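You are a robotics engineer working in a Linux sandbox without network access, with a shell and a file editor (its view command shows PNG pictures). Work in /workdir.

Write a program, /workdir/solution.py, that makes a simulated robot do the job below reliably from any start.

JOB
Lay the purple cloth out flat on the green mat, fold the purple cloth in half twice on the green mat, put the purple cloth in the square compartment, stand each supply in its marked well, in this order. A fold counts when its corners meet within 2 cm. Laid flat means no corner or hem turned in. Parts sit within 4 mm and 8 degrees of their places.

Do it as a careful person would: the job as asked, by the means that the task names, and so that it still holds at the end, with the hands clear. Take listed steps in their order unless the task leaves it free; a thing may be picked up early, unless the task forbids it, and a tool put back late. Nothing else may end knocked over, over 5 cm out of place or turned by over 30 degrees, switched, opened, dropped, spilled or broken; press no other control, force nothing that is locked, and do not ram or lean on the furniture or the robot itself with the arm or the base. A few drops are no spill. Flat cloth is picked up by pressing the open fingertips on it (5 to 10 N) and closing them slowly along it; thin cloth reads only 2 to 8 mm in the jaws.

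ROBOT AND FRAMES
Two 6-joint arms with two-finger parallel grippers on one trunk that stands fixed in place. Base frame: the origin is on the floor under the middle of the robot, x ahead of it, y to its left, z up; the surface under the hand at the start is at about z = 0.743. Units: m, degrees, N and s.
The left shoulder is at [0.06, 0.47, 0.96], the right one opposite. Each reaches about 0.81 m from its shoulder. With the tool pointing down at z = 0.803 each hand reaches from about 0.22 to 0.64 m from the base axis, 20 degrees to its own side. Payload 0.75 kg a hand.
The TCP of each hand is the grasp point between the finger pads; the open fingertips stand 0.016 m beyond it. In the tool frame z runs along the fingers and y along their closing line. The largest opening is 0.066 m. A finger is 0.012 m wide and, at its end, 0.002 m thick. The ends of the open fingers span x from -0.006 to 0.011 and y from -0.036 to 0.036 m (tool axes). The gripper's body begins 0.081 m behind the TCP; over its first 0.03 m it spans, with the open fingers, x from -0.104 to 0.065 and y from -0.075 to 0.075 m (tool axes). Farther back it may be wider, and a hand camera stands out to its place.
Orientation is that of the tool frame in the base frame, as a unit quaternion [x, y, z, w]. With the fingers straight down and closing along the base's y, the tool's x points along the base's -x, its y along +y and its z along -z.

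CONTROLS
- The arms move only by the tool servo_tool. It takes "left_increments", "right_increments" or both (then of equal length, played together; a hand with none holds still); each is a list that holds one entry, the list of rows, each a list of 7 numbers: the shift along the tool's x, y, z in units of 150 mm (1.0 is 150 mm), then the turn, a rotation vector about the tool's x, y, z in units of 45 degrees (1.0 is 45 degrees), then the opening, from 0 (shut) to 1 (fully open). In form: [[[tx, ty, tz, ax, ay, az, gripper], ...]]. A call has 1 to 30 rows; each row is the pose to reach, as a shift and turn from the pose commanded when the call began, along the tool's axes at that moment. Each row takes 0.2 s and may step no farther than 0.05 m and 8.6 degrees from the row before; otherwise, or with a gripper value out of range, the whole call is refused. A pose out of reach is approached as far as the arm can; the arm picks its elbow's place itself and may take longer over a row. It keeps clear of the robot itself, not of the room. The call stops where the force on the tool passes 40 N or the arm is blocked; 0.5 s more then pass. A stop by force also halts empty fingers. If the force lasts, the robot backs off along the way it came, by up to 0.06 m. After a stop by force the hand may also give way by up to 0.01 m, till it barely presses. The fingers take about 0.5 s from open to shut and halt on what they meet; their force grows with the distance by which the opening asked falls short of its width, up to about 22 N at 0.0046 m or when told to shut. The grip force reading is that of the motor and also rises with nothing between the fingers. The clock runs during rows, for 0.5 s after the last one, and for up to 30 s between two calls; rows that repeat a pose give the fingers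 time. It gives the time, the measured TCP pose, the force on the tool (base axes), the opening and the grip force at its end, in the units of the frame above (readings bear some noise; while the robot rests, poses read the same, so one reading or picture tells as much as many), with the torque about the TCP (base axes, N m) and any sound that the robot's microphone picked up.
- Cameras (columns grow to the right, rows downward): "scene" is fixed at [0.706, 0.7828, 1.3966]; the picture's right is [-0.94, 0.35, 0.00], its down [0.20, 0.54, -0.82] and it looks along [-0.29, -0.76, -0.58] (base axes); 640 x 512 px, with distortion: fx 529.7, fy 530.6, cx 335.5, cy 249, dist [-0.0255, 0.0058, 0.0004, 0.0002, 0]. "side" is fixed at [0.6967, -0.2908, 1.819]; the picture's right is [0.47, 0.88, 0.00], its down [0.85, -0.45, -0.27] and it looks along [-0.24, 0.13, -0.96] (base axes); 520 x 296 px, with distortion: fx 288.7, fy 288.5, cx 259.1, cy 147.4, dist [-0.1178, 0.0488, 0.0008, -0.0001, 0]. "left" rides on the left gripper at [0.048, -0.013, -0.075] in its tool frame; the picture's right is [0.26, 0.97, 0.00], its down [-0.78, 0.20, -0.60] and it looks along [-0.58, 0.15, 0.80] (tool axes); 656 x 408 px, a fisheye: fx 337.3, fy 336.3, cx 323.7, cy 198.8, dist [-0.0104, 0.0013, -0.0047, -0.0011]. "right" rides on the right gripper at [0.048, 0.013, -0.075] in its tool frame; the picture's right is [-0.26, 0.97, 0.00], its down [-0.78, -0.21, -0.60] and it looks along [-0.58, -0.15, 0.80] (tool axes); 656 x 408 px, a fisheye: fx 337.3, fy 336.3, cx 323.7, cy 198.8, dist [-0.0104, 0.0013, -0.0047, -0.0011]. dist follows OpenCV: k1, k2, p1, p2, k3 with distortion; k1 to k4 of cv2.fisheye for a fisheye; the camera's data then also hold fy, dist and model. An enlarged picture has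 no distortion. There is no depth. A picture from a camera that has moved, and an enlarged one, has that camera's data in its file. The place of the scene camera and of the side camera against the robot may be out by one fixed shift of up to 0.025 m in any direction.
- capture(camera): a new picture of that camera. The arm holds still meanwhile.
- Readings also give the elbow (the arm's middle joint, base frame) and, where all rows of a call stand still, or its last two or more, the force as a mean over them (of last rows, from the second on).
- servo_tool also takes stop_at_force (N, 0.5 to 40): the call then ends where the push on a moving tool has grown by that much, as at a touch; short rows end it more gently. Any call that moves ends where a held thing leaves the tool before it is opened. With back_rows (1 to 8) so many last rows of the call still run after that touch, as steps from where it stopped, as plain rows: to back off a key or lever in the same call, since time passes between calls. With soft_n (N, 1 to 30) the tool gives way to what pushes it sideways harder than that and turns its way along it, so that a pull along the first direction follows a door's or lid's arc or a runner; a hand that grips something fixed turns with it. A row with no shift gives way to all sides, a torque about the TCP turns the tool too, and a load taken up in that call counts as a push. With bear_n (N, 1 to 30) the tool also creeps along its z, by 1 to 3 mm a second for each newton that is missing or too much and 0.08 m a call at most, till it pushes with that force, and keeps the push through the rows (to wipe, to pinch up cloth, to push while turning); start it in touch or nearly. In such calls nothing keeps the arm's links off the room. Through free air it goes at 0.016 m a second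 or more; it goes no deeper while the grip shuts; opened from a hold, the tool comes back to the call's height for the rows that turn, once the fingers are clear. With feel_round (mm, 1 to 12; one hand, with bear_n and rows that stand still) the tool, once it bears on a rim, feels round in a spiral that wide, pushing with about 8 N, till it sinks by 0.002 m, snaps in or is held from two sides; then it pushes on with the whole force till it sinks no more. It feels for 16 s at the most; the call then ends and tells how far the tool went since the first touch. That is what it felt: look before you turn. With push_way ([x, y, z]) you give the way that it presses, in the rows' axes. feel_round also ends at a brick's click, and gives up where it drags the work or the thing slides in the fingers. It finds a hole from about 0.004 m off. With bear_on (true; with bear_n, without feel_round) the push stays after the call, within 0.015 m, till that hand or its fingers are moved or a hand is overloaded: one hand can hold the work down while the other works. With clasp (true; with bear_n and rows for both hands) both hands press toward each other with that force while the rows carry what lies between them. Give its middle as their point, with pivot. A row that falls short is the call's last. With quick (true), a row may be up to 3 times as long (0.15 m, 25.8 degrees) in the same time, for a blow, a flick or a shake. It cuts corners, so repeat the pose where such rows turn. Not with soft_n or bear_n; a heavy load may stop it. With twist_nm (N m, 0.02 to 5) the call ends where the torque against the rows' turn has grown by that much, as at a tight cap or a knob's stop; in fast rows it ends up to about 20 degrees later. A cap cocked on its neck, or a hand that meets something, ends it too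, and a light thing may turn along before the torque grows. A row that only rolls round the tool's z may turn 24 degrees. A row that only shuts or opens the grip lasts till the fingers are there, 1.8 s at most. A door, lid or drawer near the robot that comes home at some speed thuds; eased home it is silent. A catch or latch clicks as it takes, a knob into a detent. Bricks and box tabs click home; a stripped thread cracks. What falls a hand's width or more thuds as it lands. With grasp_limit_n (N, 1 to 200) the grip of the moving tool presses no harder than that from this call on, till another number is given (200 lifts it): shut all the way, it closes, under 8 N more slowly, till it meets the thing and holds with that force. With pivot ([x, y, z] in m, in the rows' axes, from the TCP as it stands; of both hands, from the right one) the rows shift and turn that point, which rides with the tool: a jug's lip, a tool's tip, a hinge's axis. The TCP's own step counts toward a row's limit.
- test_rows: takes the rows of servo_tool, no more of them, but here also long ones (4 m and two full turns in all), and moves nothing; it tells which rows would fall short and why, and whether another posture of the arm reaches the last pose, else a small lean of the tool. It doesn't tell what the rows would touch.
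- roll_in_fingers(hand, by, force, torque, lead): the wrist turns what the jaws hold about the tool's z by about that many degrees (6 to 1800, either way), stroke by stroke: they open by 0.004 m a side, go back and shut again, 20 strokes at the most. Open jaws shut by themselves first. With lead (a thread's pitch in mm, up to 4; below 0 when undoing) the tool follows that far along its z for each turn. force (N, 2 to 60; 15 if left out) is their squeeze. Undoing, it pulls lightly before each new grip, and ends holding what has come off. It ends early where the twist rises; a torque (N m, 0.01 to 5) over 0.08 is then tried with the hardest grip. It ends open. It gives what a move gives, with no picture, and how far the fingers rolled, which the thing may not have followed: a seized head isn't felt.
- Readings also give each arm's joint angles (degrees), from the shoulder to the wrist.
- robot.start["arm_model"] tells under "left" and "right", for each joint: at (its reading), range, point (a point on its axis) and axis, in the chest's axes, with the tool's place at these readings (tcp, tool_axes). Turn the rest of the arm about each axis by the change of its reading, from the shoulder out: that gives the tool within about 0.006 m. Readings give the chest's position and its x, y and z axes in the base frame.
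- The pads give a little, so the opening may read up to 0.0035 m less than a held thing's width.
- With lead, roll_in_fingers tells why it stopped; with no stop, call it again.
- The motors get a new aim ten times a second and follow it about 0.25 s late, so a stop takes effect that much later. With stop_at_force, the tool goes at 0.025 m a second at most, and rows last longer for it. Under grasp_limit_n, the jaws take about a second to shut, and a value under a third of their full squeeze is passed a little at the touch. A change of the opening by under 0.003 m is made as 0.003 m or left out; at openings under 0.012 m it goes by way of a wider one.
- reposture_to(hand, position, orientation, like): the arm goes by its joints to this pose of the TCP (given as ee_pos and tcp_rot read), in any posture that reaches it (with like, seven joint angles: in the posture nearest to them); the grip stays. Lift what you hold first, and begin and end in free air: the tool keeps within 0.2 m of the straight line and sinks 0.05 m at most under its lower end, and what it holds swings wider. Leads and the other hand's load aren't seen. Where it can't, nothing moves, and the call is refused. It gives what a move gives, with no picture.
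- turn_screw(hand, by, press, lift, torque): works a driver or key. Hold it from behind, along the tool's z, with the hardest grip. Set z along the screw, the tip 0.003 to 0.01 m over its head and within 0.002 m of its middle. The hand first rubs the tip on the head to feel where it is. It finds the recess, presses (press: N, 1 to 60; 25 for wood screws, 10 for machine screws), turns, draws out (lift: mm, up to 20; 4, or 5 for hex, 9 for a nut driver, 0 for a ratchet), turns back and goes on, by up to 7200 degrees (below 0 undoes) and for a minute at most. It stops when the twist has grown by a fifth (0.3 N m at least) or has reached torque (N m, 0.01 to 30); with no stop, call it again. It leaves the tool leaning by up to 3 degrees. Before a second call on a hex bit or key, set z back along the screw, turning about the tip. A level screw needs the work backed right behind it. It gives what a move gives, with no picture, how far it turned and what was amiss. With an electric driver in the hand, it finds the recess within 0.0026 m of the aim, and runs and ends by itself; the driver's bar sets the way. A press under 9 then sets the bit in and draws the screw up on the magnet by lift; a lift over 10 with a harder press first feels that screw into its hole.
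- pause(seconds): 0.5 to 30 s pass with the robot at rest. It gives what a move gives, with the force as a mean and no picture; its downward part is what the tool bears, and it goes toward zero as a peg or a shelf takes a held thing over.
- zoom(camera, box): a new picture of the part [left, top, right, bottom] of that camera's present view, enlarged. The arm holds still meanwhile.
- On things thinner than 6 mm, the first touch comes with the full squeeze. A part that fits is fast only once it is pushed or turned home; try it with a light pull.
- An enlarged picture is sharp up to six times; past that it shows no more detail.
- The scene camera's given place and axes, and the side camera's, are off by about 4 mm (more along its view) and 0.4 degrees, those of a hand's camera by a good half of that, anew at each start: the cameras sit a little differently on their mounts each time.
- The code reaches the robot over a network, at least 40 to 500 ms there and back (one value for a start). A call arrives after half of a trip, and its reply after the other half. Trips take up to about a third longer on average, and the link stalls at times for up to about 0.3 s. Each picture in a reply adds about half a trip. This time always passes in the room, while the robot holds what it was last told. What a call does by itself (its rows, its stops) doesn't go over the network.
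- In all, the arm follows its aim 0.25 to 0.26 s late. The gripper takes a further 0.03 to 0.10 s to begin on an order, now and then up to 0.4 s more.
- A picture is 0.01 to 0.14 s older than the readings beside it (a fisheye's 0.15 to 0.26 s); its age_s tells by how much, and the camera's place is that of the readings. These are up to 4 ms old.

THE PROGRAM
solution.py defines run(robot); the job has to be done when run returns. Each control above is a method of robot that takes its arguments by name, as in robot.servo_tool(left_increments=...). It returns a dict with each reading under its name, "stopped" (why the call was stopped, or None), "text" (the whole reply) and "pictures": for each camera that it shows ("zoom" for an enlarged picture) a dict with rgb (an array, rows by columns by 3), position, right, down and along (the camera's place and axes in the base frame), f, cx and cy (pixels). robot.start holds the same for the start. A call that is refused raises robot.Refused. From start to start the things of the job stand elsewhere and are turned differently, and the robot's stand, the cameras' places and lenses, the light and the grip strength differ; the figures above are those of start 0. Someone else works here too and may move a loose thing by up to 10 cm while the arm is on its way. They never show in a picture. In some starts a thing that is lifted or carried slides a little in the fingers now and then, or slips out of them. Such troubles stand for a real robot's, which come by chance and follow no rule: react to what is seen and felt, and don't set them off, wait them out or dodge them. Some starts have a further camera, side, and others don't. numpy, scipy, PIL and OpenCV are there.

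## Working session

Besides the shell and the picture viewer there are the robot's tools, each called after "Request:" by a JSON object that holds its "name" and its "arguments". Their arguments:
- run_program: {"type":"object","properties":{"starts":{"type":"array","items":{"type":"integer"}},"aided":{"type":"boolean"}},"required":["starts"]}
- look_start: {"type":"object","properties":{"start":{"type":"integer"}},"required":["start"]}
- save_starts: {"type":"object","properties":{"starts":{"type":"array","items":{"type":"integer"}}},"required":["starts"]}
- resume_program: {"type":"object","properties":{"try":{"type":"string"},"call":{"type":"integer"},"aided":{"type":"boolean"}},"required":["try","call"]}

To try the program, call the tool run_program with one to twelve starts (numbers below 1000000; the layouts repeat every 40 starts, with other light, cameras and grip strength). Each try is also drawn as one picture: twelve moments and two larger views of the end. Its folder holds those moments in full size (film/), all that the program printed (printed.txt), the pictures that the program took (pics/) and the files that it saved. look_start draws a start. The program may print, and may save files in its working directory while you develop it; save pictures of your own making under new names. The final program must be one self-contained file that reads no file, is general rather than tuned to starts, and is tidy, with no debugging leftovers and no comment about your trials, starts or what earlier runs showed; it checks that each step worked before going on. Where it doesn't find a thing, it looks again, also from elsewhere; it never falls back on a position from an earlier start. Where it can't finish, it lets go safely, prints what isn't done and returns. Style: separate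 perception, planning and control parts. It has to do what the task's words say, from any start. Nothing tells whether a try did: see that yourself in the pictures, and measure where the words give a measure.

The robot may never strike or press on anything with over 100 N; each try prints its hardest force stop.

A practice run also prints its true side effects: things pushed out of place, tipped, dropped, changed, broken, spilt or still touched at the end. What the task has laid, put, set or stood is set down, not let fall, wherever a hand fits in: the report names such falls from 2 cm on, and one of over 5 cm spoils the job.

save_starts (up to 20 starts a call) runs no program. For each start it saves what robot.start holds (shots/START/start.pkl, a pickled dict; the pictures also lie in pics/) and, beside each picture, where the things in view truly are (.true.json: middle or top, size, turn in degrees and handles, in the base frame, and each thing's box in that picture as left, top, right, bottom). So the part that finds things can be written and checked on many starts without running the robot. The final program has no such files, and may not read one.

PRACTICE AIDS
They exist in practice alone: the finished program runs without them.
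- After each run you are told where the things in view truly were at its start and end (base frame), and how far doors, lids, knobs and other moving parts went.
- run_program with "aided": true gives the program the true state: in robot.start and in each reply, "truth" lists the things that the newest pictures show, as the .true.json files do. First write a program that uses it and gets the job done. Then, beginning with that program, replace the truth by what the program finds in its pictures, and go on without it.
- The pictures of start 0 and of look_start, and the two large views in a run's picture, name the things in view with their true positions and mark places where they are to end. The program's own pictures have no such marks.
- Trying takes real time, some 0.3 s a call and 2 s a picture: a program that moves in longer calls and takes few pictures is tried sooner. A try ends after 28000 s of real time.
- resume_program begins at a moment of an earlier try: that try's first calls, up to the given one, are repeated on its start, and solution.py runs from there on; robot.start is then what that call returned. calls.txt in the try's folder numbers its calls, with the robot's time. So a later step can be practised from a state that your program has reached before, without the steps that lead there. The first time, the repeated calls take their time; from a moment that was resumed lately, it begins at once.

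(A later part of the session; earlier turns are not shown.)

```bash
cd /workdir/dev; cat src/30_cloth_view.py src/40_arm.py src/50_cloth_plan.py
```

```text
# ======================================================================================
# Perception: the cloth
# ======================================================================================

CLOTH_SIDE = 0.325
OUTLINE_STEP = 0.002


def cloth_masks(view):
    """Where a picture shows the cloth, and where a dark part of the robot hides the table."""
    red, blue, bright = view.tints()
    purple = morph((blue > 0.28) & (red > -0.05) & (red < blue + 0.1), cv2.MORPH_OPEN, 1)
    petal = (bright > 95) & (blue > -0.08) & (red > -0.15) & (red < 0.45)
    leaf = (red < 0.02) & (blue < red - 0.25)
    grain = (view.eye[2] - MAT_Z) / view.focal[0]
    cloth = purple | (petal & (ndimage.distance_transform_edt(~purple) * grain < 0.010))
    cloth = morph(cloth | (leaf & morph(cloth, cv2.MORPH_CLOSE, min(0.008 / grain, 20))), cv2.MORPH_CLOSE, 2)
    red, blue, bright = view.tints(1.5)
    dark = ~cloth & (red > -0.15) & (bright < np.where(blue > -0.22, 110, 55))
    return cloth, morph(morph(dark, cv2.MORPH_OPEN, 3), cv2.MORPH_DILATE, 4)


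def evenly_spaced(loop, step):
    closed = np.vstack([loop, loop[:1]])
    run = np.append(0.0, np.cumsum(length(np.diff(closed, axis=0))))
    marks = np.arange(0.0, run[-1], step)
    return np.column_stack([np.interp(marks, run, closed[:, k]) for k in (0, 1)])


class Silhouette:
    """The cloth's shape from above, each part taken from the steepest view that shows it."""

    def __init__(self, views, centre, half=0.32, z=MAT_Z + 0.002):
        self.grid = Grid(centre, half, 0.001)
        points = at_height(self.grid.xy, z)
        vote = np.zeros(points.shape[:2])
        for view in views:
            cloth, hidden = cloth_masks(view)
            says = view.from_above(np.where(hidden, 0.0, 2.0 * cloth - 1), points)
            vote += says * unit(view.eye - points)[..., 2] ** 6
        self.known = vote != 0
        loops = outlines(morph(morph(vote > 0, cv2.MORPH_CLOSE, 4), cv2.MORPH_OPEN, 1))
        self.mask = np.zeros(vote.shape, np.uint8)
        cv2.fillPoly(self.mask, [loop.astype(np.int32) for loop in loops[:1]], 1)
        self.area = self.mask.sum() * self.grid.step ** 2
        self.found = self.area > 0.002
        if self.found:
            self.centre = self.grid.xy[self.mask > 0].mean(0)
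            loop = ndimage.gaussian_filter1d(self.grid.place(loops[0][::-1]), 1.0, axis=0, mode="wrap")
            self.outline = evenly_spaced(loop, OUTLINE_STEP)
            self.depths = (ndimage.distance_transform_edt(self.mask)
                           - ndimage.distance_transform_edt(1 - self.mask)) * self.grid.step

    def depth(self, xy):
        """How far inside the outline the points lie."""
        return sample(self.depths, self.grid.cell(np.atleast_2d(xy)))

    def along(self, index, distance=0.0):
        """The outline's point at that distance anticlockwise from the given one."""
        return self.outline[(index + int(round(distance / OUTLINE_STEP))) % len(self.outline)]

    def angles(self, scale):
        """The inner angle at each point of the outline, in degrees."""
        every = np.arange(len(self.outline))
        ahead, behind = (self.along(every, d) - self.outline for d in (scale, -scale))
        return np.degrees(np.arctan2((across(ahead) * behind).sum(1), (ahead * behind).sum(1))) % 360

    def tips(self):
        """Indices of the outline's pointed places."""
        angles = (self.angles(0.016) + self.angles(0.036)) / 2
        return np.flatnonzero((angles == ndimage.minimum_filter1d(angles, 21, mode="wrap")) & (angles < 150))

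    def stretch(self, first, last):
        """The outline from one index anticlockwise to another."""
        return self.along(first + np.arange((last - first) % len(self.outline) + 1))

    def quadrangle(self):
        """The corners, anticlockwise, of four straight edges fitted to the outline."""
        corners = cv2.boxPoints(cv2.minAreaRect((self.outline * 1000).astype(np.float32))).astype(float) / 1000
        for _ in range(2):
            inward = across(unit(np.roll(corners, -1, 0) - corners))
            nearest = ((self.outline[:, None] - corners) * inward).sum(-1).argmin(1)
            if np.bincount(nearest, minlength=4).min() < 8:
                break
            lines = np.array([cv2.fitLine(self.outline[nearest == k] * 1000, cv2.DIST_HUBER, 1.0, 0.01, 0.001)[:, 0]
                              for k in range(4)], float)
            normals = across(lines[:, :2])
            if np.abs((normals * inward).sum(1)).min() < 0.95:
                break
            offsets = (normals * lines[:, 2:]).sum(1) / 1000
            corners = np.array([np.linalg.solve(normals[[k - 1, k]], offsets[[k - 1, k]]) for k in range(4)])
        return corners

    def faults(self):
        """For each corner of the quadrangle and each edge after it: how far the outline strays from it."""
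        corners = self.quadrangle()
        edges = [np.abs(self.depth(np.linspace(corners[k], corners[(k + 1) % 4], 40)[4:-4])).max() for k in range(4)]
        return length(self.outline[:, None] - corners).min(0), np.array(edges)
# ======================================================================================
# Planning: the arms' kinematics and reach
# ======================================================================================

FULL_OPENING = 0.066
LOWEST_ELBOW = math.radians(12.5)

# Spheres that cover the gripper: the centre from the fingertips in tool axes, and the radius.
HAND_SPHERES = np.array([[0.0, 0.0, -0.035, 0.028], [0.0, 0.035, -0.075, 0.025], [0.0, -0.035, -0.075, 0.025],
                         [0.0, 0.05, -0.125, 0.035], [0.0, -0.05, -0.125, 0.035], [-0.08, 0.0, -0.125, 0.035],
                         [0.04, 0.0, -0.11, 0.03], [0.0, 0.0, -0.165, 0.045], [0.0, 0.0, -0.215, 0.04]])


class Arm:
    """One arm's geometry, and a learnt model of how its true pose differs from its readings."""

    def __init__(self, model, chest):
        points = carry(chest, np.array(model["point"]))
        self.shoulder = points[1]
        self.upper = length(points[3] - points[1])
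        self.fore = length(points[5] - points[3])
        self.hand = length(carry(chest, np.array(model["tcp"])) - points[5])
        self.reach = self.upper + self.fore - 0.014
        self.tip = pose(TIP)
        self.information = np.eye(18)
        self.error = np.zeros(18)

    def jacobian(self, tool):
        """The tool's twist per radian of each joint, in the elbow-up posture."""
        wrist = tool[:3, 3] - self.hand * tool[:3, 2]
        out = wrist - self.shoulder
        span = min(length(out), self.upper + self.fore - 0.004)
        hinge = unit(np.cross(UP, out))
        rise = math.acos((span ** 2 + self.upper ** 2 - self.fore ** 2) / (2 * span * self.upper))
        elbow = self.shoulder + turn(-hinge * rise) @ unit(out) * self.upper
        forearm = unit(wrist - elbow)
        axes = np.array([UP, hinge, hinge, forearm, unit(np.cross(forearm, tool[:3, 2])), tool[:3, 2]])
        pivots = np.array([self.shoulder, self.shoulder, elbow, wrist, wrist, wrist])
        return np.vstack([np.cross(axes, tool[:3, 3] - pivots).T, axes.T])

    def error_basis(self, tool):
        """Twists from one standard deviation of each joint offset, tool offset and base offset."""
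        zero, one, axes = np.zeros((3, 3)), np.eye(3), tool[:3, :3]
        lever = np.cross(one, tool[:3, 3] - self.shoulder).T
        return np.hstack([self.jacobian(tool) * [0.01, 0.01, 0.015, 0.04, 0.03, 0.04],
                          np.vstack([axes, zero]) * 0.005, np.vstack([zero, axes]) * 0.01,
                          np.vstack([one, zero]) * 0.02, np.vstack([lever, one]) * 0.015])

    def correction(self, reading):
        return nudge(self.error_basis(reading) @ self.error, reading[:3, 3])

    def certainty(self, reading):
        basis = self.error_basis(reading)
        spread = basis @ np.linalg.solve(self.information, basis.T)
        return np.linalg.inv(spread + np.linalg.inv(twist_prior(0.001, 0.2)))

    def learn(self, reading, twist, information):
        """Take in a sighting that found the corrected pose still off by `twist`."""
        basis = self.error_basis(reading)
        total = twist_between(reading, nudge(twist, reading[:3, 3]) @ self.correction(reading) @ reading)
        noise = np.linalg.inv(information + twist_prior(0.1, 20)) + np.linalg.inv(twist_prior(0.00025, 0.06))
        weighted = basis.T @ np.linalg.inv(noise)
        self.information += weighted @ basis
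        self.error += np.linalg.solve(self.information, weighted @ (total - basis @ self.error))

    def tips_at(self, reading):
        return self.correction(reading) @ reading @ self.tip

    def reading_for(self, tips):
        tool = tips @ np.linalg.inv(self.tip)
        reading = tool
        for _ in range(3):
            reading = np.linalg.inv(self.correction(reading)) @ tool
        return reading

    def azimuth(self, point):
        return bearing(np.asarray(point)[:2] - self.shoulder[:2])

    def wrist(self, tips):
        """Where the joint readings have the wrist at this fingertip pose."""
        return carry(self.reading_for(tips), [0.0, 0.0, -self.hand])

    def slack(self, wrists):
        """How much farther out the wrist could be, given the arm's length and the shoulder's range."""
        out = wrists - self.shoulder
        r, z = length(out[..., :2]), out[..., 2]
        from_elbow = np.hypot(r - self.upper * math.cos(LOWEST_ELBOW), z - self.upper * math.sin(LOWEST_ELBOW))
        low = z < r * math.tan(LOWEST_ELBOW)
        return np.minimum(self.reach - np.hypot(r, z), np.where(low, self.fore - from_elbow, 1.0))

    def within_reach(self, tips, toward=None, most=80.0):
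        """The pose with its tips swung toward a bearing just as far as the reach demands; or None."""
        point, wrist = tips[:3, 3], self.wrist(tips)
        if self.slack(wrist) >= -0.002:
            return tips
        hinge = np.cross(heading(self.azimuth(point) if toward is None else toward), UP)
        swings = turn(np.radians(np.arange(0.0, most + 0.1, 0.5))[:, None] * hinge)
        backs = swings @ tips[:3, 2] * -(self.hand + TIP[2])
        best = 0
        for _ in range(2):
            best = np.minimum(self.slack(wrist + backs - backs[best]), 0.0).argmax()
            swung = pose(point, swings[best] @ tips[:3, :3])
            wrist = self.wrist(swung)
        return swung if self.slack(wrist) >= -0.002 else None

    def reaching(self, point, yaw=None, least_tilt=0.0):
        """A fingertip pose in free air, at the point or else as near to it as the arm gets."""
        outward = self.azimuth(point)
        axes = tool_axes(outward if yaw is None else yaw, least_tilt, outward)
        most = np.interp(point[2] - MAT_Z, [0.0, 0.12], [42.0, 68.0]) - least_tilt
        for short in np.arange(0.0, 0.5, 0.005):
            found = self.within_reach(pose(point - short * heading(outward), axes), most=max(most, 0.0))
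            if found is not None:
                return found
        raise Setback("a place is out of reach")

    def sweep(self, start, end, count):
        """Poses on the straight way between two, within reach and with the wrist rolling within its range."""
        ends = []
        for t in (start, end):
            yaw, lean = yaw_and_lean(t[:3, :3])
            outward = self.azimuth(t[:3, 3])
            ends.append(np.array([*t[:3, 3], outward + wrap(yaw - outward), *lean[:2]]))
        way = [pose(v[:3], tool_axes(v[3], length(v[4:]), bearing(v[4:]))) for v in np.linspace(*ends, count + 1)[1:]]
        swung = [self.within_reach(t, most=30.0) for t in way[:-1]]
        return [t if s is None else s for t, s in zip(way, swung)] + [end]

    def spheres(self, tips):
        """Spheres that cover the gripper and the forearm."""
        wrist = carry(tips, HAND_SPHERES[-1, :3])
        back = unit(0.3 * UP - heading(self.azimuth(wrist)))
        centres = np.vstack([carry(tips, HAND_SPHERES[:, :3]), wrist + np.outer([0.06, 0.12, 0.18, 0.24], back)])
        return centres, np.append(HAND_SPHERES[:, 3], [0.04] * 4)

    def room_from_platform(self, tips):
        """The gripper's distance from the platform that carries the arms."""
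        beyond = carry(self.reading_for(tips) @ self.tip, HAND_SPHERES[:, :3]) - self.shoulder - [0.11, 0.0, -0.125]
        return (length(np.maximum(beyond[:, ::2], 0.0)) - HAND_SPHERES[:, 3]).min()


def room_between(arms, poses):
    (a, a_radii), (b, b_radii) = (arms[h].spheres(poses[h]) for h in HANDS)
    return (length(a[:, None] - b) - a_radii[:, None] - b_radii).min()
# ======================================================================================
# Planning: holds on the cloth and the ways to lay it
# ======================================================================================
# A hold is a dict from hand to fingertip pose.

PINCH_OPENING = 0.044
HAND_ROOM = 0.02
PLATFORM_ROOM = 0.03
HANG_RANGE = (0.22, 0.72)


def work_centre(mat):
    """The place on the mat for the open cloth that both arms reach best."""
    return np.array([np.clip(0.46, mat[0] - 0.025, mat[0] + 0.025), mat[1] + 0.01, MAT_Z])


def middle_of(hold):
    return np.mean([tips[:3, 3] for tips in hold.values()], 0)


def line_of(hold):
    """From the right hand's fingertips to the left hand's."""
    return at_height(hold["left"][:3, 3] - hold["right"][:3, 3], 0.0)


def moved(hold, shift):
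    return {h: shifted(tips, shift) for h, tips in hold.items()}


def widened(hold, extra):
    return {h: shifted(tips, SIDE[h] * unit(line_of(hold)) * extra / 2) for h, tips in hold.items()}


def reachable(arms, hold):
    """The poses in free air, each swung outward if the reach demands it."""
    swung = {h: arms[h].within_reach(tips, most=70.0) for h, tips in hold.items()}
    return {h: arms[h].reaching(tips[:3, 3], yaw_and_lean(tips[:3, :3])[0]) if swung[h] is None else swung[h]
            for h, tips in hold.items()}


def level_pose(arm, point, yaw, least_tilt=0.0):
    """A pose with both fingertips at the point's height that the arm reaches, clear of its platform; or None."""
    outward = arm.azimuth(point)
    for tilt in np.arange(least_tilt, 42.1, 8.0):
        tips = pose(point, tool_axes(yaw, tilt, wrap(yaw, 180.0)))
        tips = arm.within_reach(tips, outward + wrap(yaw - outward, 180.0), 42.0 - tilt)
        if tips is None or arm.room_from_platform(tips) > PLATFORM_ROOM:
            return tips
        tips = pose(point, tool_axes(yaw, -tilt, wrap(yaw, 180.0)))
        if arm.slack(arm.wrist(tips)) > 0 and arm.room_from_platform(tips) > PLATFORM_ROOM:
            return tips
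    return None


def closing_along(arm, point, way, least_tilt=0.0):
    """A level pose whose jaws close as nearly along `way` as the arm allows; or None."""
    outward = arm.azimuth(point)
    for skew in (0, 8, -8, 16, -16, 24, -24, 34, -34, 45, -45):
        tips = level_pose(arm, point, outward + wrap(bearing(way) + 90 + skew - outward, 180.0), least_tilt)
        if tips is not None:
            return tips
    return None


def pinch_options(arm, shape, spot, closing, bite):
    """(cost, pose) for pinches as near to the spot as gets enough cloth between the jaws, best first.

    `closing` is the bearing along which the jaws should rather close, and `bite` the mean distance
    from the outline of the cloth between them.
    """
    places = Grid(spot, 0.05, 0.002).xy.reshape(-1, 2)
    options = []
    for yaw in closing + np.arange(0.0, 360.0, 15.0):
        roll = abs(wrap(yaw - arm.azimuth(spot)))
        if roll > 115:
            continue
        jaws = np.outer(np.linspace(-0.5, 0.5, 11), heading(yaw + 90)[:2]) * PINCH_OPENING
        caught = np.clip(shape.depth(places[:, None] + jaws), 0.0, 1.5 * bite).mean(1)
        centre = places[(length(places - spot) + 30 * np.maximum(bite - caught, 0.0)).argmin()]
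        tips = level_pose(arm, at_height(centre, MAT_Z), yaw)
        if tips is not None:
            tilt = length(yaw_and_lean(tips[:3, :3])[1])
            options.append((abs(wrap(yaw + 90 - closing, 180.0)) / 60 + (tilt / 35) ** 2 + roll / 400, tips))
    return sorted(options, key=lambda option: option[0])


def single_hold(arms, shape, spot, bite, hands=HANDS):
    """The better hand's pinch at a spot; or None."""
    options = [(cost, h, tips) for h in hands
               for cost, tips in pinch_options(arms[h], shape, spot, bearing(shape.centre - spot) + 90, bite)[:1]]
    if not options:
        return None
    _, hand, tips = min(options, key=lambda option: option[0] - 2 * SIDE[option[1]] * spot[1])
    return {hand: tips}


def double_hold(arms, shape, spots, bite):
    """Pinches at two spots, closing across the line between them, with the hands clear of each other; or None."""
    spots = sorted(spots, key=lambda spot: -spot[1])
    closing = bearing(spots[0] - spots[1]) + 90
    options = [pinch_options(arms[h], shape, spot, closing, bite) for h, spot in zip(HANDS, spots)]
    for pair in sorted(itertools.product(*options), key=lambda pair: pair[0][0] + pair[1][0]):
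        hold = {h: tips for h, (_, tips) in zip(HANDS, pair)}
        if room_between(arms, hold) > HAND_ROOM + 0.01:
            return hold
    return None


def likely_hems(shape):
    """(log odds, spots) that two pointed places of the outline are the ends of one hem, the likeliest first."""
    angles, found = shape.angles(0.016), []
    for pair in itertools.combinations(shape.tips(), 2):
        spots = shape.outline[list(pair)]
        chord, normal = length(spots[1] - spots[0]) / CLOTH_SIDE, across(unit(spots[1] - spots[0]))
        bulge = min(np.abs((shape.stretch(*ends) - spots[0]) @ normal).max() for ends in (pair, pair[::-1]))
        blunt = np.maximum(angles[list(pair)] - 95, 0).sum()
        found.append((24 * abs((shape.centre - spots[0]) @ normal) - 5 * bulge - 0.038 * blunt - 0.7
                      - 4 * max(0.93 - chord, 0) - 28 * max(chord - 1.02, 0.5 - chord, 0), spots))
    return sorted(found, key=lambda hem: -hem[0])


def farthest_pair(shape):
    """Indices of the outline's two points farthest apart, the one nearer to the robot first."""
    apart = length(shape.outline[:, None] - shape.outline)
    return sorted(np.unravel_index(apart.argmax(), apart.shape), key=lambda k: shape.outline[k, 0])


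def squared_up(arms, hold, middle, share=1.0):
    """The hold moved to a new middle, and turned by that share toward lying along y."""
    line, poses = line_of(hold), {}
    swing = share * wrap(90 - bearing(line))
    for h, tips in hold.items():
        point = middle + SIDE[h] * heading(bearing(line) + swing) * length(line) / 2
        outward = arms[h].azimuth(point)
        roll = wrap(yaw_and_lean(tips[:3, :3])[0] - outward) + swing
        poses[h] = pose(point, tool_axes(np.clip(outward + np.clip(roll, -100, 100), -110, 110)))
    return poses


def draping(end, way, drop, run):
    """Holds that draw cloth, hanging `drop` long, over the table along `way` and down to the end poses."""
    knee = 0.82 * drop
    return [moved(end, UP * height - way * back)
            for back, height in ((run, drop + 0.025), (run - 0.02, drop), (min(knee + 0.02, run - 0.05), knee),
                                 (0.04, 0.035), (0.0, 0.0))]
```

```bash
cd /workdir/dev; cat src/60_rig.py src/70_calibrate.py src/75_cloth_moves.py
```

```text
# ======================================================================================
# Control: motion and cameras
# ======================================================================================

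ROW_SHIFT = 0.049
ROW_TURN = math.radians(8.4)
JOINT_FRICTION = np.radians([0.15, 0.9, 0.5, 0.25, 0.3, 0.3])
JOINT_STIFFNESS = np.array([150.0, 500.0, 420.0, 40.0, 80.0, 40.0])
USUAL_POSTURE = [0.0, 0.0, 0.0, 90.0, 0.0, 80.0, 0.0]


class Rig:
    """Moves the fingertips to true poses in the table frame and takes corrected pictures.

    The table frame is the base frame, turned about the mat's middle to lie square with the mat.
    """

    def __init__(self, robot):
        self.robot = robot
        self.state = robot.start
        self.fixed = [c for c in ("scene", "side") if c in robot.start["pictures"]]
        self.gain = {}
        self.camera_fix = {c: np.eye(4) for c in self.fixed}
        self.opening = {h: float(np.clip(self.state[h + "_opening"], 0, FULL_OPENING)) for h in HANDS}
        self.droop = {h: np.zeros(6) for h in HANDS}
        self.adrift = set()
        self.set_frame(np.eye(4))
        self.command = {h: self.base_reading(h) for h in HANDS}

    def set_frame(self, frame):
        self.frame = frame
        start = self.robot.start
        chest = frame @ pose(start["chest position"], np.array(start["chest axes"]).T)
        self.arms = {h: Arm(start["arm_model"][h], chest) for h in HANDS}

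    # ---- readings

    def base_reading(self, hand):
        return pose(self.state[hand + "_ee_pos"], Rotation.from_quat(self.state[hand + "_tcp_rot"]).as_matrix())

    def reading(self, hand):
        return self.frame @ self.base_reading(hand)

    def tips(self, hand):
        return self.arms[hand].tips_at(self.reading(hand))

    def place(self, hand):
        return self.tips(hand)[:3, 3]

    def gap(self, hand):
        return self.state[hand + "_opening"]

    def support(self, hand):
        """The upward force on the tool."""
        return self.state.get(hand + "_mean force", self.state[hand + "_force"])[2]

    # ---- motion

    def pause(self, seconds=0.5):
        self.state = self.robot.pause(seconds=seconds)

    def commands_for(self, hand, path, rest):
        """Base-frame commands that lead the joints by their friction and droop along a fingertip path."""
        arm, before, commands = self.arms[hand], self.reading(hand), []
        for tips in path:
            aim = arm.reading_for(tips)
            jacobian = arm.jacobian(aim)
            travel = np.linalg.lstsq(jacobian, twist_between(before, aim), rcond=0.01)[0]
            lead = JOINT_FRICTION * np.tanh(travel / JOINT_FRICTION * 2)
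            commands.append(nudge(jacobian @ (lead + self.droop[hand]), aim[:3, 3]) @ aim)
            before = aim
        if rest:
            commands += [commands[-1], nudge(arm.jacobian(before) @ self.droop[hand], before[:3, 3]) @ before]
        return [np.linalg.inv(self.frame) @ c for c in commands]

    def send(self, commands, openings, **options):
        """Play base-frame commands, split so that every row and call is within the limits."""
        hands = list(commands)
        stretch = 3 if options.get("quick") else 1
        rows, before = [], self.command
        for k in range(len(commands[hands[0]])):
            moves = {h: twist_between(before[h], commands[h][k]) for h in hands}
            parts = int(max(max(length(m[:3]) / ROW_SHIFT, length(m[3:]) / ROW_TURN)
                            for m in moves.values()) / stretch) + 1
            rows += [{h: (nudge(moves[h] * part / parts, before[h][:3, 3]) @ before[h],
                          openings[h][min(k, len(openings[h]) - 1)]) for h in hands}
                     for part in range(1, parts + 1)]
            before = {h: commands[h][k] for h in hands}
        for first in range(0, len(rows), 30):
            increments = {}
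            for h in hands:
                origin, listed = np.linalg.inv(self.command[h]), []
                for row in rows[first:first + 30]:
                    self.command[h], self.opening[h] = row[h]
                    step = origin @ self.command[h]
                    listed.append([*(step[:3, 3] / 0.15), *(np.degrees(turn_vector(step[:3, :3])) / 45),
                                   np.clip(self.opening[h] / FULL_OPENING, 0, 1)])
                increments[h + "_increments"] = [np.array(listed).tolist()]
            self.state = self.robot.servo_tool(**increments, **options)
            if self.state["stopped"] or "out of reach" in self.state["text"]:
                self.command.update({h: self.base_reading(h) for h in hands})
                self.adrift.update(hands)
                return False
        return True

    def reposture(self, hand, tips):
        """Go by the joints to a pose in free air; after that the commanded pose is known exactly."""
        command = self.commands_for(hand, [tips], True)[-1]
        try:
            self.state = self.robot.reposture_to(hand=hand, position=command[:3, 3].tolist(), like=USUAL_POSTURE,
                                                 orientation=Rotation.from_matrix(command[:3, :3]).as_quat().tolist())
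        except self.robot.Refused:
            return
        self.command[hand] = self.base_reading(hand) if self.state["stopped"] else command
        self.adrift.discard(hand)

    def follow(self, paths, opening=None, rest=False, **options):
        """Play fingertip paths of equal length, one pose a row; False if the robot stopped short.

        `opening` is a width, or one width a row. With `rest` the arms end without drift.
        """
        commands = {h: self.commands_for(h, path, rest) for h, path in paths.items()}
        openings = {h: np.atleast_1d(self.opening[h] if opening is None else opening) for h in paths}
        return self.send(commands, openings, **options)

    def route(self, stops, pace=0.045):
        """Paths through each hand's list of poses, the hands passing their n-th poses together."""
        paths = {h: [self.tips(h)] for h in stops}
        for leg in zip(*stops.values()):
            moves = [twist_between(paths[h][-1], t) for h, t in zip(stops, leg)]
            count = int(max(max(length(m[:3]) / pace, length(m[3:]) / (0.92 * ROW_TURN)) for m in moves)) + 1
            for h, t in zip(stops, leg):
                paths[h] += self.arms[h].sweep(paths[h][-1], t, count)
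        return {h: path[1:] for h, path in paths.items()}

    def go(self, stops, opening=None, pace=0.045, rest=False, **options):
        """Move through free air; coming to rest also teaches how far the joints droop."""
        done = self.follow(self.route(stops, pace), opening, rest, **options)
        if done and rest:
            for h, poses in stops.items():
                self.droop[h] += 0.7 * np.clip(self.joint_error(h, poses[-1]), -0.04, 0.04)
        return done

    def joint_error(self, hand, tips):
        aim = self.arms[hand].reading_for(tips)
        return np.linalg.lstsq(self.arms[hand].jacobian(aim), twist_between(self.reading(hand), aim), rcond=0.01)[0]

    def settle(self, goals, tolerance, tries=3):
        """Correct the hands' poses until their fingertips are within the tolerance."""
        for _ in range(tries):
            if all(length(self.place(h) - t[:3, 3]) < tolerance for h, t in goals.items()):
                break
            self.go({h: [t] for h, t in goals.items()}, rest=True)

    def push(self, shifts, opening=None, rows=1, **options):
        """Shift the present commands, as for pressing or gripping where the arms stand."""
        commands = {h: [shifted(self.command[h], self.frame[:3, :3].T @ s)] * rows for h, s in shifts.items()}
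        openings = {h: np.atleast_1d(self.opening[h] if opening is None else opening) for h in shifts}
        return self.send(commands, openings, **options)

    def give(self, hand, force):
        """The shift of the command that makes the soft joints exert this force at the fingertips."""
        lever = self.arms[hand].jacobian(self.reading(hand))[:3]
        return lever @ (lever.T @ force / JOINT_STIFFNESS)

    def grip(self, hands, opening, **options):
        return self.push({h: np.zeros(3) for h in hands}, opening, np.size(opening), **options)

    # ---- pictures

    def develop(self, camera, picture):
        view = View(picture, self.frame)
        fix = self.camera_fix[camera] if camera in self.fixed else self.arms[camera].correction(self.reading(camera))
        view.pose = fix @ view.nominal
        if self.gain.get(camera) is None:
            self.gain[camera] = colour_gain(view)
        if self.gain[camera] is not None:
            view.rgb = view.rgb * self.gain[camera]
        return view

    def first_view(self, camera):
        return self.develop(camera, self.robot.start["pictures"][camera])

    def look(self, camera):
        return self.develop(camera, self.robot.capture(camera=camera)["pictures"][camera])

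    def look_at(self, camera, points):
        """A fixed camera's picture, enlarged to the part that holds the points."""
        whole = self.first_view(camera)
        pixels = whole.project(points)
        low = np.clip(pixels.min(0), 0, whole.size - 40)
        high = np.clip(pixels.max(0), low + 40, whole.size)
        box = [int(v) for v in (*low, *high)]
        return self.develop(camera, self.robot.zoom(camera=camera, box=box)["pictures"]["zoom"])
# ======================================================================================
# Control: calibration on the mat
# ======================================================================================

# Fingertip poses for sighting the mat: ahead of its middle, outward, up, yaw toward the inside, tilt.
SIGHTING_POSES = ((-0.10, 0.17, 0.20, 25, 0), (-0.10, 0.15, 0.09, 10, 0), (0.06, 0.17, 0.09, 85, 0),
                  (0.02, 0.13, 0.06, 50, 30), (-0.09, 0.17, 0.07, 75, 10))


def parking_pose(rig, hand):
    arm = rig.arms[hand]
    return pose(at_height(arm.shoulder + 0.30 * heading(8 * SIDE[hand]), MAT_Z + 0.26), tool_axes())


def park(rig, hands=HANDS):
    """Raise the hands and swing them out of the fixed cameras' view of the mat."""
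    stops = {}
    for h in hands:
        raised = at_height(rig.place(h), max(rig.place(h)[2], MAT_Z + 0.13))
        yaw, lean = yaw_and_lean(rig.tips(h)[:3, :3])
        stops[h] = [rig.arms[h].reaching(raised, yaw, length(lean)), parking_pose(rig, h)]
    rig.go(stops)
    for h in rig.adrift.intersection(hands):
        rig.reposture(h, parking_pose(rig, h))


def locate_mat(rig):
    """Fix the table frame on the mat and correct the fixed cameras; gives the mat's middle."""
    for camera in rig.fixed * 2:
        found = find_mat(rig.look(camera))
        if found:
            break
    else:
        raise Setback("the green mat was not found")
    mat, yaw = found
    rig.set_frame(nudge(np.array([0, 0, 0, 0, 0, -math.radians(yaw)]), mat))
    for camera in rig.fixed:
        view = rig.look_at(camera, at_height(box_corners(mat, MAT_HALF + 0.03), MAT_Z))
        sighting = sight_on_mat(view, mat, view.eye, twist_prior(0.03, 1.0))
        if sighting:
            rig.camera_fix[camera] = nudge(sighting[0], view.eye)
    return mat


def refine_arm(arm, view, reading, mat, use_grid=True):
    """Let the mat in a hand's picture refine that arm's model; False if the mat was not made out."""
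    view.pose = arm.correction(reading) @ view.nominal
    sighting = sight_on_mat(view, mat, reading[:3, 3], arm.certainty(reading), use_grid)
    if sighting:
        arm.learn(reading, *sighting)
        view.pose = arm.correction(reading) @ view.nominal
    return bool(sighting)


def calibrate_arms(rig, mat):
    """Sight the mat's border from several postures, then its grid, then the hand's own fingers."""
    shots = {h: [] for h in HANDS}
    for count, (ahead, outward, up, yaw, tilt) in enumerate(SIGHTING_POSES * 2):
        if count >= len(SIGHTING_POSES) and min(map(len, shots.values())) >= 4:
            break
        rig.go({h: [rig.arms[h].reaching(mat + [ahead, outward * SIDE[h], up], -yaw * SIDE[h], tilt)] for h in HANDS},
               opening=(0.06, 0.04)[count % 2], rest=True)
        for h in HANDS:
            view = rig.look(h)
            if refine_arm(rig.arms[h], view, rig.reading(h), mat, use_grid=False):
                shots[h].append((view, rig.reading(h), rig.gap(h)))
    for h, arm in rig.arms.items():
        if sum(refine_arm(arm, view, reading, mat) for view, reading, _ in shots[h]) < 2:
            raise Setback(f"the {h} hand's camera could not make out the mat")
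        for view, reading, _ in shots[h]:  #D
            view.pose = arm.correction(reading) @ view.nominal  #D
            q = sight_on_mat(view, mat, reading[:3, 3], arm.certainty(reading))  #D
            if q is None or length(q[0][:3]) > 0.0006: say("CAL", h, q and q[0] * [1000, 1000, 1000, 57, 57, 57])  #D
        for view, _, _ in shots[h]:
            view.pose = view.nominal
        arm.tip = pose(TIP - camera_seat(shots[h]))
        say("seat", h, (TIP - arm.tip[:3, 3]) * 1000, "droop", np.degrees(rig.droop[h]).round(2))  #D
# ======================================================================================
# Control: handling the cloth
# ======================================================================================

EMPTY_GAP = 0.0007
PRESS_FORCE = 11.0
TAUT_FORCE = 3.5


def survey(rig, mat):
    """The cloth's silhouette on the mat, with the hands parked."""
    region = at_height(box_corners(mat, MAT_HALF + 0.04), MAT_Z)
    return Silhouette([rig.look_at(camera, region) for camera in rig.fixed], mat)


def holding(rig, hands):
    return all(rig.gap(h) > EMPTY_GAP for h in hands)


def travel(rig, holds, **options):
    """Pass through a list of holds in free air."""
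    holds = [reachable(rig.arms, hold) for hold in holds]
    return rig.go({h: [hold[h] for hold in holds] for h in holds[0]}, **options)


def touch(rig, hold, force):
    """From just above the poses, press the fingertips on the table."""
    if not rig.follow({h: [shifted(t, UP * 0.004), shifted(t, rig.give(h, -UP * force / 2))] for h, t in hold.items()}):
        return False
    say("touch", err(rig, hold), [rig.support(h) for h in hold])  #D
    for _ in range(2):
        lack = {h: force - rig.support(h) for h in hold if abs(force - rig.support(h)) > 2.5}
        if lack and not rig.push({h: rig.give(h, -UP * 0.7 * np.clip(f, -6, 8)) for h, f in lack.items()}):
            return False
    say("  force", [rig.support(h) for h in hold], "level", [round(float(rig.tips(h)[2, 1]) * 57.3, 1) for h in hold])  #D
    return True


def press(rig, hold, opening, force=PRESS_FORCE):
    """Come down on the poses from above and press the fingertips on the table."""
    hover = moved(hold, UP * 0.014)
    if not travel(rig, [moved(hold, UP * 0.08), hover], opening=opening, rest=True):
        return False
    rig.settle(reachable(rig.arms, hover), 0.003, 2)
    return touch(rig, hold, force)


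def shut_on_cloth(rig, hands):
    """Shut the pressing fingertips slowly, take the load off them and lift them a little."""
    def rows(hand):
        ease = rig.give(hand, UP * PRESS_FORCE)
        shifts = [UP * 0.0006 * (k % 2) for k in range(8)] + [ease * share for share in (0.15, 0.3, 0.5, 0.7)]
        return [shifted(rig.command[hand], s) for s in shifts + [0.7 * ease + UP * z for z in (0.008, 0.018, 0.03)]]

    for _ in range(2):
        if rig.send({h: rows(h) for h in hands}, {h: [0.0] for h in hands}, grasp_limit_n=30):
            break
        if max(rig.place(h)[2] for h in hands) > MAT_Z + 0.012:
            break
        rig.push({h: rig.give(h, -UP * PRESS_FORCE / 2) for h in hands})


def pinch(rig, hold, opening=PINCH_OPENING):
    """Pinch up the cloth at the poses; True if each hand has some."""
    if not press(rig, hold, opening):
        return False
    shut_on_cloth(rig, hold)
    say("pinched", [(rig.gap(h), round(yaw_and_lean(t[:3, :3])[0]), round(length(yaw_and_lean(t[:3, :3])[1]))) for h, t in hold.items()])  #D
    return holding(rig, hold)


def unpinch(rig, hold, outward=None, opening=PINCH_OPENING + 0.006, force=4.0):
    """Set the fingertips down and open them along the table, so that the cloth between them lies flat again.

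    With `outward` ways, the finger on the other side stays where it is.
    """
    touch(rig, hold, force)
    widths, commands = np.linspace(0, opening, 7)[1:], {}
    for h, tips in hold.items():
        slide = tips[:3, 1] * (np.clip(3 * tips[:3, 1] @ outward[h], -1, 1) if outward else 0.0)
        slide = rig.frame[:3, :3].T @ at_height(slide, 0.0)
        commands[h] = [shifted(rig.command[h], slide * (0.003 + w / 2) + UP * 0.0006 * (k % 2))
                       for k, w in enumerate(widths)]
    rig.send(commands, {h: widths for h in hold})


def put_back(rig, hold):
    """Give up a hold where it was taken."""
    if max(rig.opening[h] for h in hold) < 0.001:
        unpinch(rig, hold)
    park(rig, hold)


def tension(rig):
    line = unit(rig.base_reading("left")[:3, 3] - rig.base_reading("right")[:3, 3])
    return line @ np.subtract(rig.state["right_force"], rig.state["left_force"]) / 2


def stretch(rig, hold, widest):
    """Draw the hands apart until the cloth between them is just taut; gives the width gained."""
    extra = 0.0
    while tension(rig) < TAUT_FORCE and length(line_of(hold)) + extra < widest and holding(rig, hold):
        extra += 0.016
        travel(rig, [widened(hold, extra)])
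    say("  taut", round(length(line_of(hold)) + extra, 3), round(tension(rig), 1), [rig.gap(h) for h in hold])  #D
    return extra - np.clip(0.002 * (tension(rig) - 1.5), 0.0, 0.02)


def trail(rig, hand, mat):
    """Let the cloth hang from one hand, then draw it along the mat so that its lowest corner trails."""
    arm, side = rig.arms[hand], SIDE[hand]
    near, far = max(mat[0] - 0.17, 0.27), min(mat[0] + 0.19, 0.65)
    places = [at_height(rig.place(hand), max(rig.place(hand)[2] - MAT_Z, 0.10)), at_height(mat, 0.44),
              [near, mat[1] - 0.19 * side, 0.46], [near + 0.05, mat[1] + 0.02 * side, 0.30],
              [far - 0.02, mat[1] + 0.18 * side, 0.035], [far, mat[1] + 0.19 * side, 0.008]]
    poses = [arm.reaching(np.add(place, UP * MAT_Z)) for place in places]
    rig.go({hand: poses})
    wipe_off(rig, {hand: poses[-1]}, {hand: heading(30 * side)})
    park(rig, [hand])


def wipe_off(rig, hold, outward, opening=0.03):
    """Open the jaws while moving on just above the table, so that the cloth in them is laid outward."""
    holds = [reachable(rig.arms, {h: shifted(t, outward[h] * d) for h, t in hold.items()})
             for d in (0.004, 0.01, 0.018, 0.028, 0.04)]
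    rig.follow({h: [step[h] for step in holds] for h in hold}, np.array([0.0, 0.4, 0.6, 0.8, 1.0]) * opening)


def hang_out(rig, hold, away, mat, least_width, widest):
    """Let the cloth hang taut between the hands and draw it down on the mat, toward +x or -x; gives the end hold."""
    drop = CLOTH_SIDE - 0.03
    last = work_centre(mat) + [-CLOTH_SIDE / 2 + 0.028, 0.0, 0.008]
    if away > 0:
        last[0] = min(mat[0] + 0.20, 0.64)
    run = abs(np.clip(last[0] - away * (drop + 0.11), *HANG_RANGE) - last[0])
    way = heading(90 - 90 * away)
    start, first = middle_of(hold) + UP * 0.08, last - way * run + UP * (drop + 0.04)
    extra = max(least_width - length(line_of(hold)), 0.0)
    rise = [widened(squared_up(rig.arms, hold, start + share * (first - start), share), share * extra)
            for share in (0.5, 1.0)]
    travel(rig, [moved(hold, UP * 0.08)] + rise)
    end = moved(widened(rise[-1], stretch(rig, rise[-1], widest)), last - first)
    travel(rig, draping(end, way, drop, run))
    end = reachable(rig.arms, end)
    say("laid", err(rig, end), away, round(tension(rig), 1), [rig.gap(h) for h in hold])  #D
    return end


def spread(rig, hold, body, mat):
    """Spread the cloth from two pinches, the same side up."""
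    away = 1.0 if (body - middle_of(hold)[:2]) @ across(line_of(hold)[:2]) > 0 else -1.0
    end = hang_out(rig, hold, away, mat, 0.22, 0.40)
    wipe_off(rig, end, {h: unit([away, 0.4 * SIDE[h], 0.0]) for h in HANDS})
    park(rig)


def fetch_heap(rig, mat, bite):
    centre = mat + [0.08, 0.35, 0.0]
    shape = Silhouette([rig.look_at(camera, at_height(box_corners(centre, 0.22), MAT_Z)) for camera in rig.fixed], centre, z=MAT_Z)
    tips = shape.tips()
    spot = shape.outline[max(tips, key=lambda k: length(shape.outline[k] - shape.centre) - shape.angles(0.02)[k] / 2000 - 0.3 * (shape.outline[k, 1] - shape.centre[1]))]
    hold = moved(single_hold(rig.arms, shape, spot, bite, ["left"]), UP * (TABLE_Z - MAT_Z))
    draw(shape, hold, "heap")  #D
    if pinch(rig, hold):
        rig.go({"left": [rig.arms["left"].reaching(at_height(shape.centre + [0.02, -0.05], MAT_Z + 0.42))]})
        trail(rig, "left", mat)
        return True
    put_back(rig, hold)


def open_up(rig, mat):
    last_move, last_area, misses = "trail", 0.0, 0
    for count in range(12):
        shape = survey(rig, mat)
        report("%d after %s: area %.2f" % (count, last_move, shape.area / CLOTH_SIDE ** 2))  #D
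        if shape.area > 0.8 * CLOTH_SIDE ** 2:
            draw(shape, {}, "flat")  #D
            return shape
        stuck = last_move == "hem" and shape.area < min(last_area * 1.1, 0.65 * CLOTH_SIDE ** 2)
        last_area, bite = shape.area, 0.008 + 0.002 * (misses % 4)
        pairs = [("hem", spots) for odds, spots in likely_hems(shape) if odds > -0.3 and not stuck]
        near, far = farthest_pair(shape)
        if last_move != "skew" and length(shape.outline[near] - shape.outline[far]) > 1.08 * CLOTH_SIDE:
            pairs += [("skew", [shape.along(far), shape.along(near, d)]) for d in (0.07, -0.07)]
        pairs += [("hem", spots) for odds, spots in likely_hems(shape)[:1] if odds > -1.0 and last_move == "skew"]
        holds = itertools.chain(((move, double_hold(rig.arms, shape, spots, bite)) for move, spots in pairs),
                                (("trail", single_hold(rig.arms, shape, shape.outline[k], bite)) for k in (near, far)))
        move, hold = next(((m, h) for m, h in holds if h), (None, None))
        draw(shape, hold, move)  #D
        if not pinch(rig, hold):
            put_back(rig, hold)
            misses += 1
            last_move = "miss"
            continue
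        last_move, misses = move, 0
        if move == "trail":
            trail(rig, *hold, mat)
        else:
            spread(rig, hold, shape.centre, mat)
```

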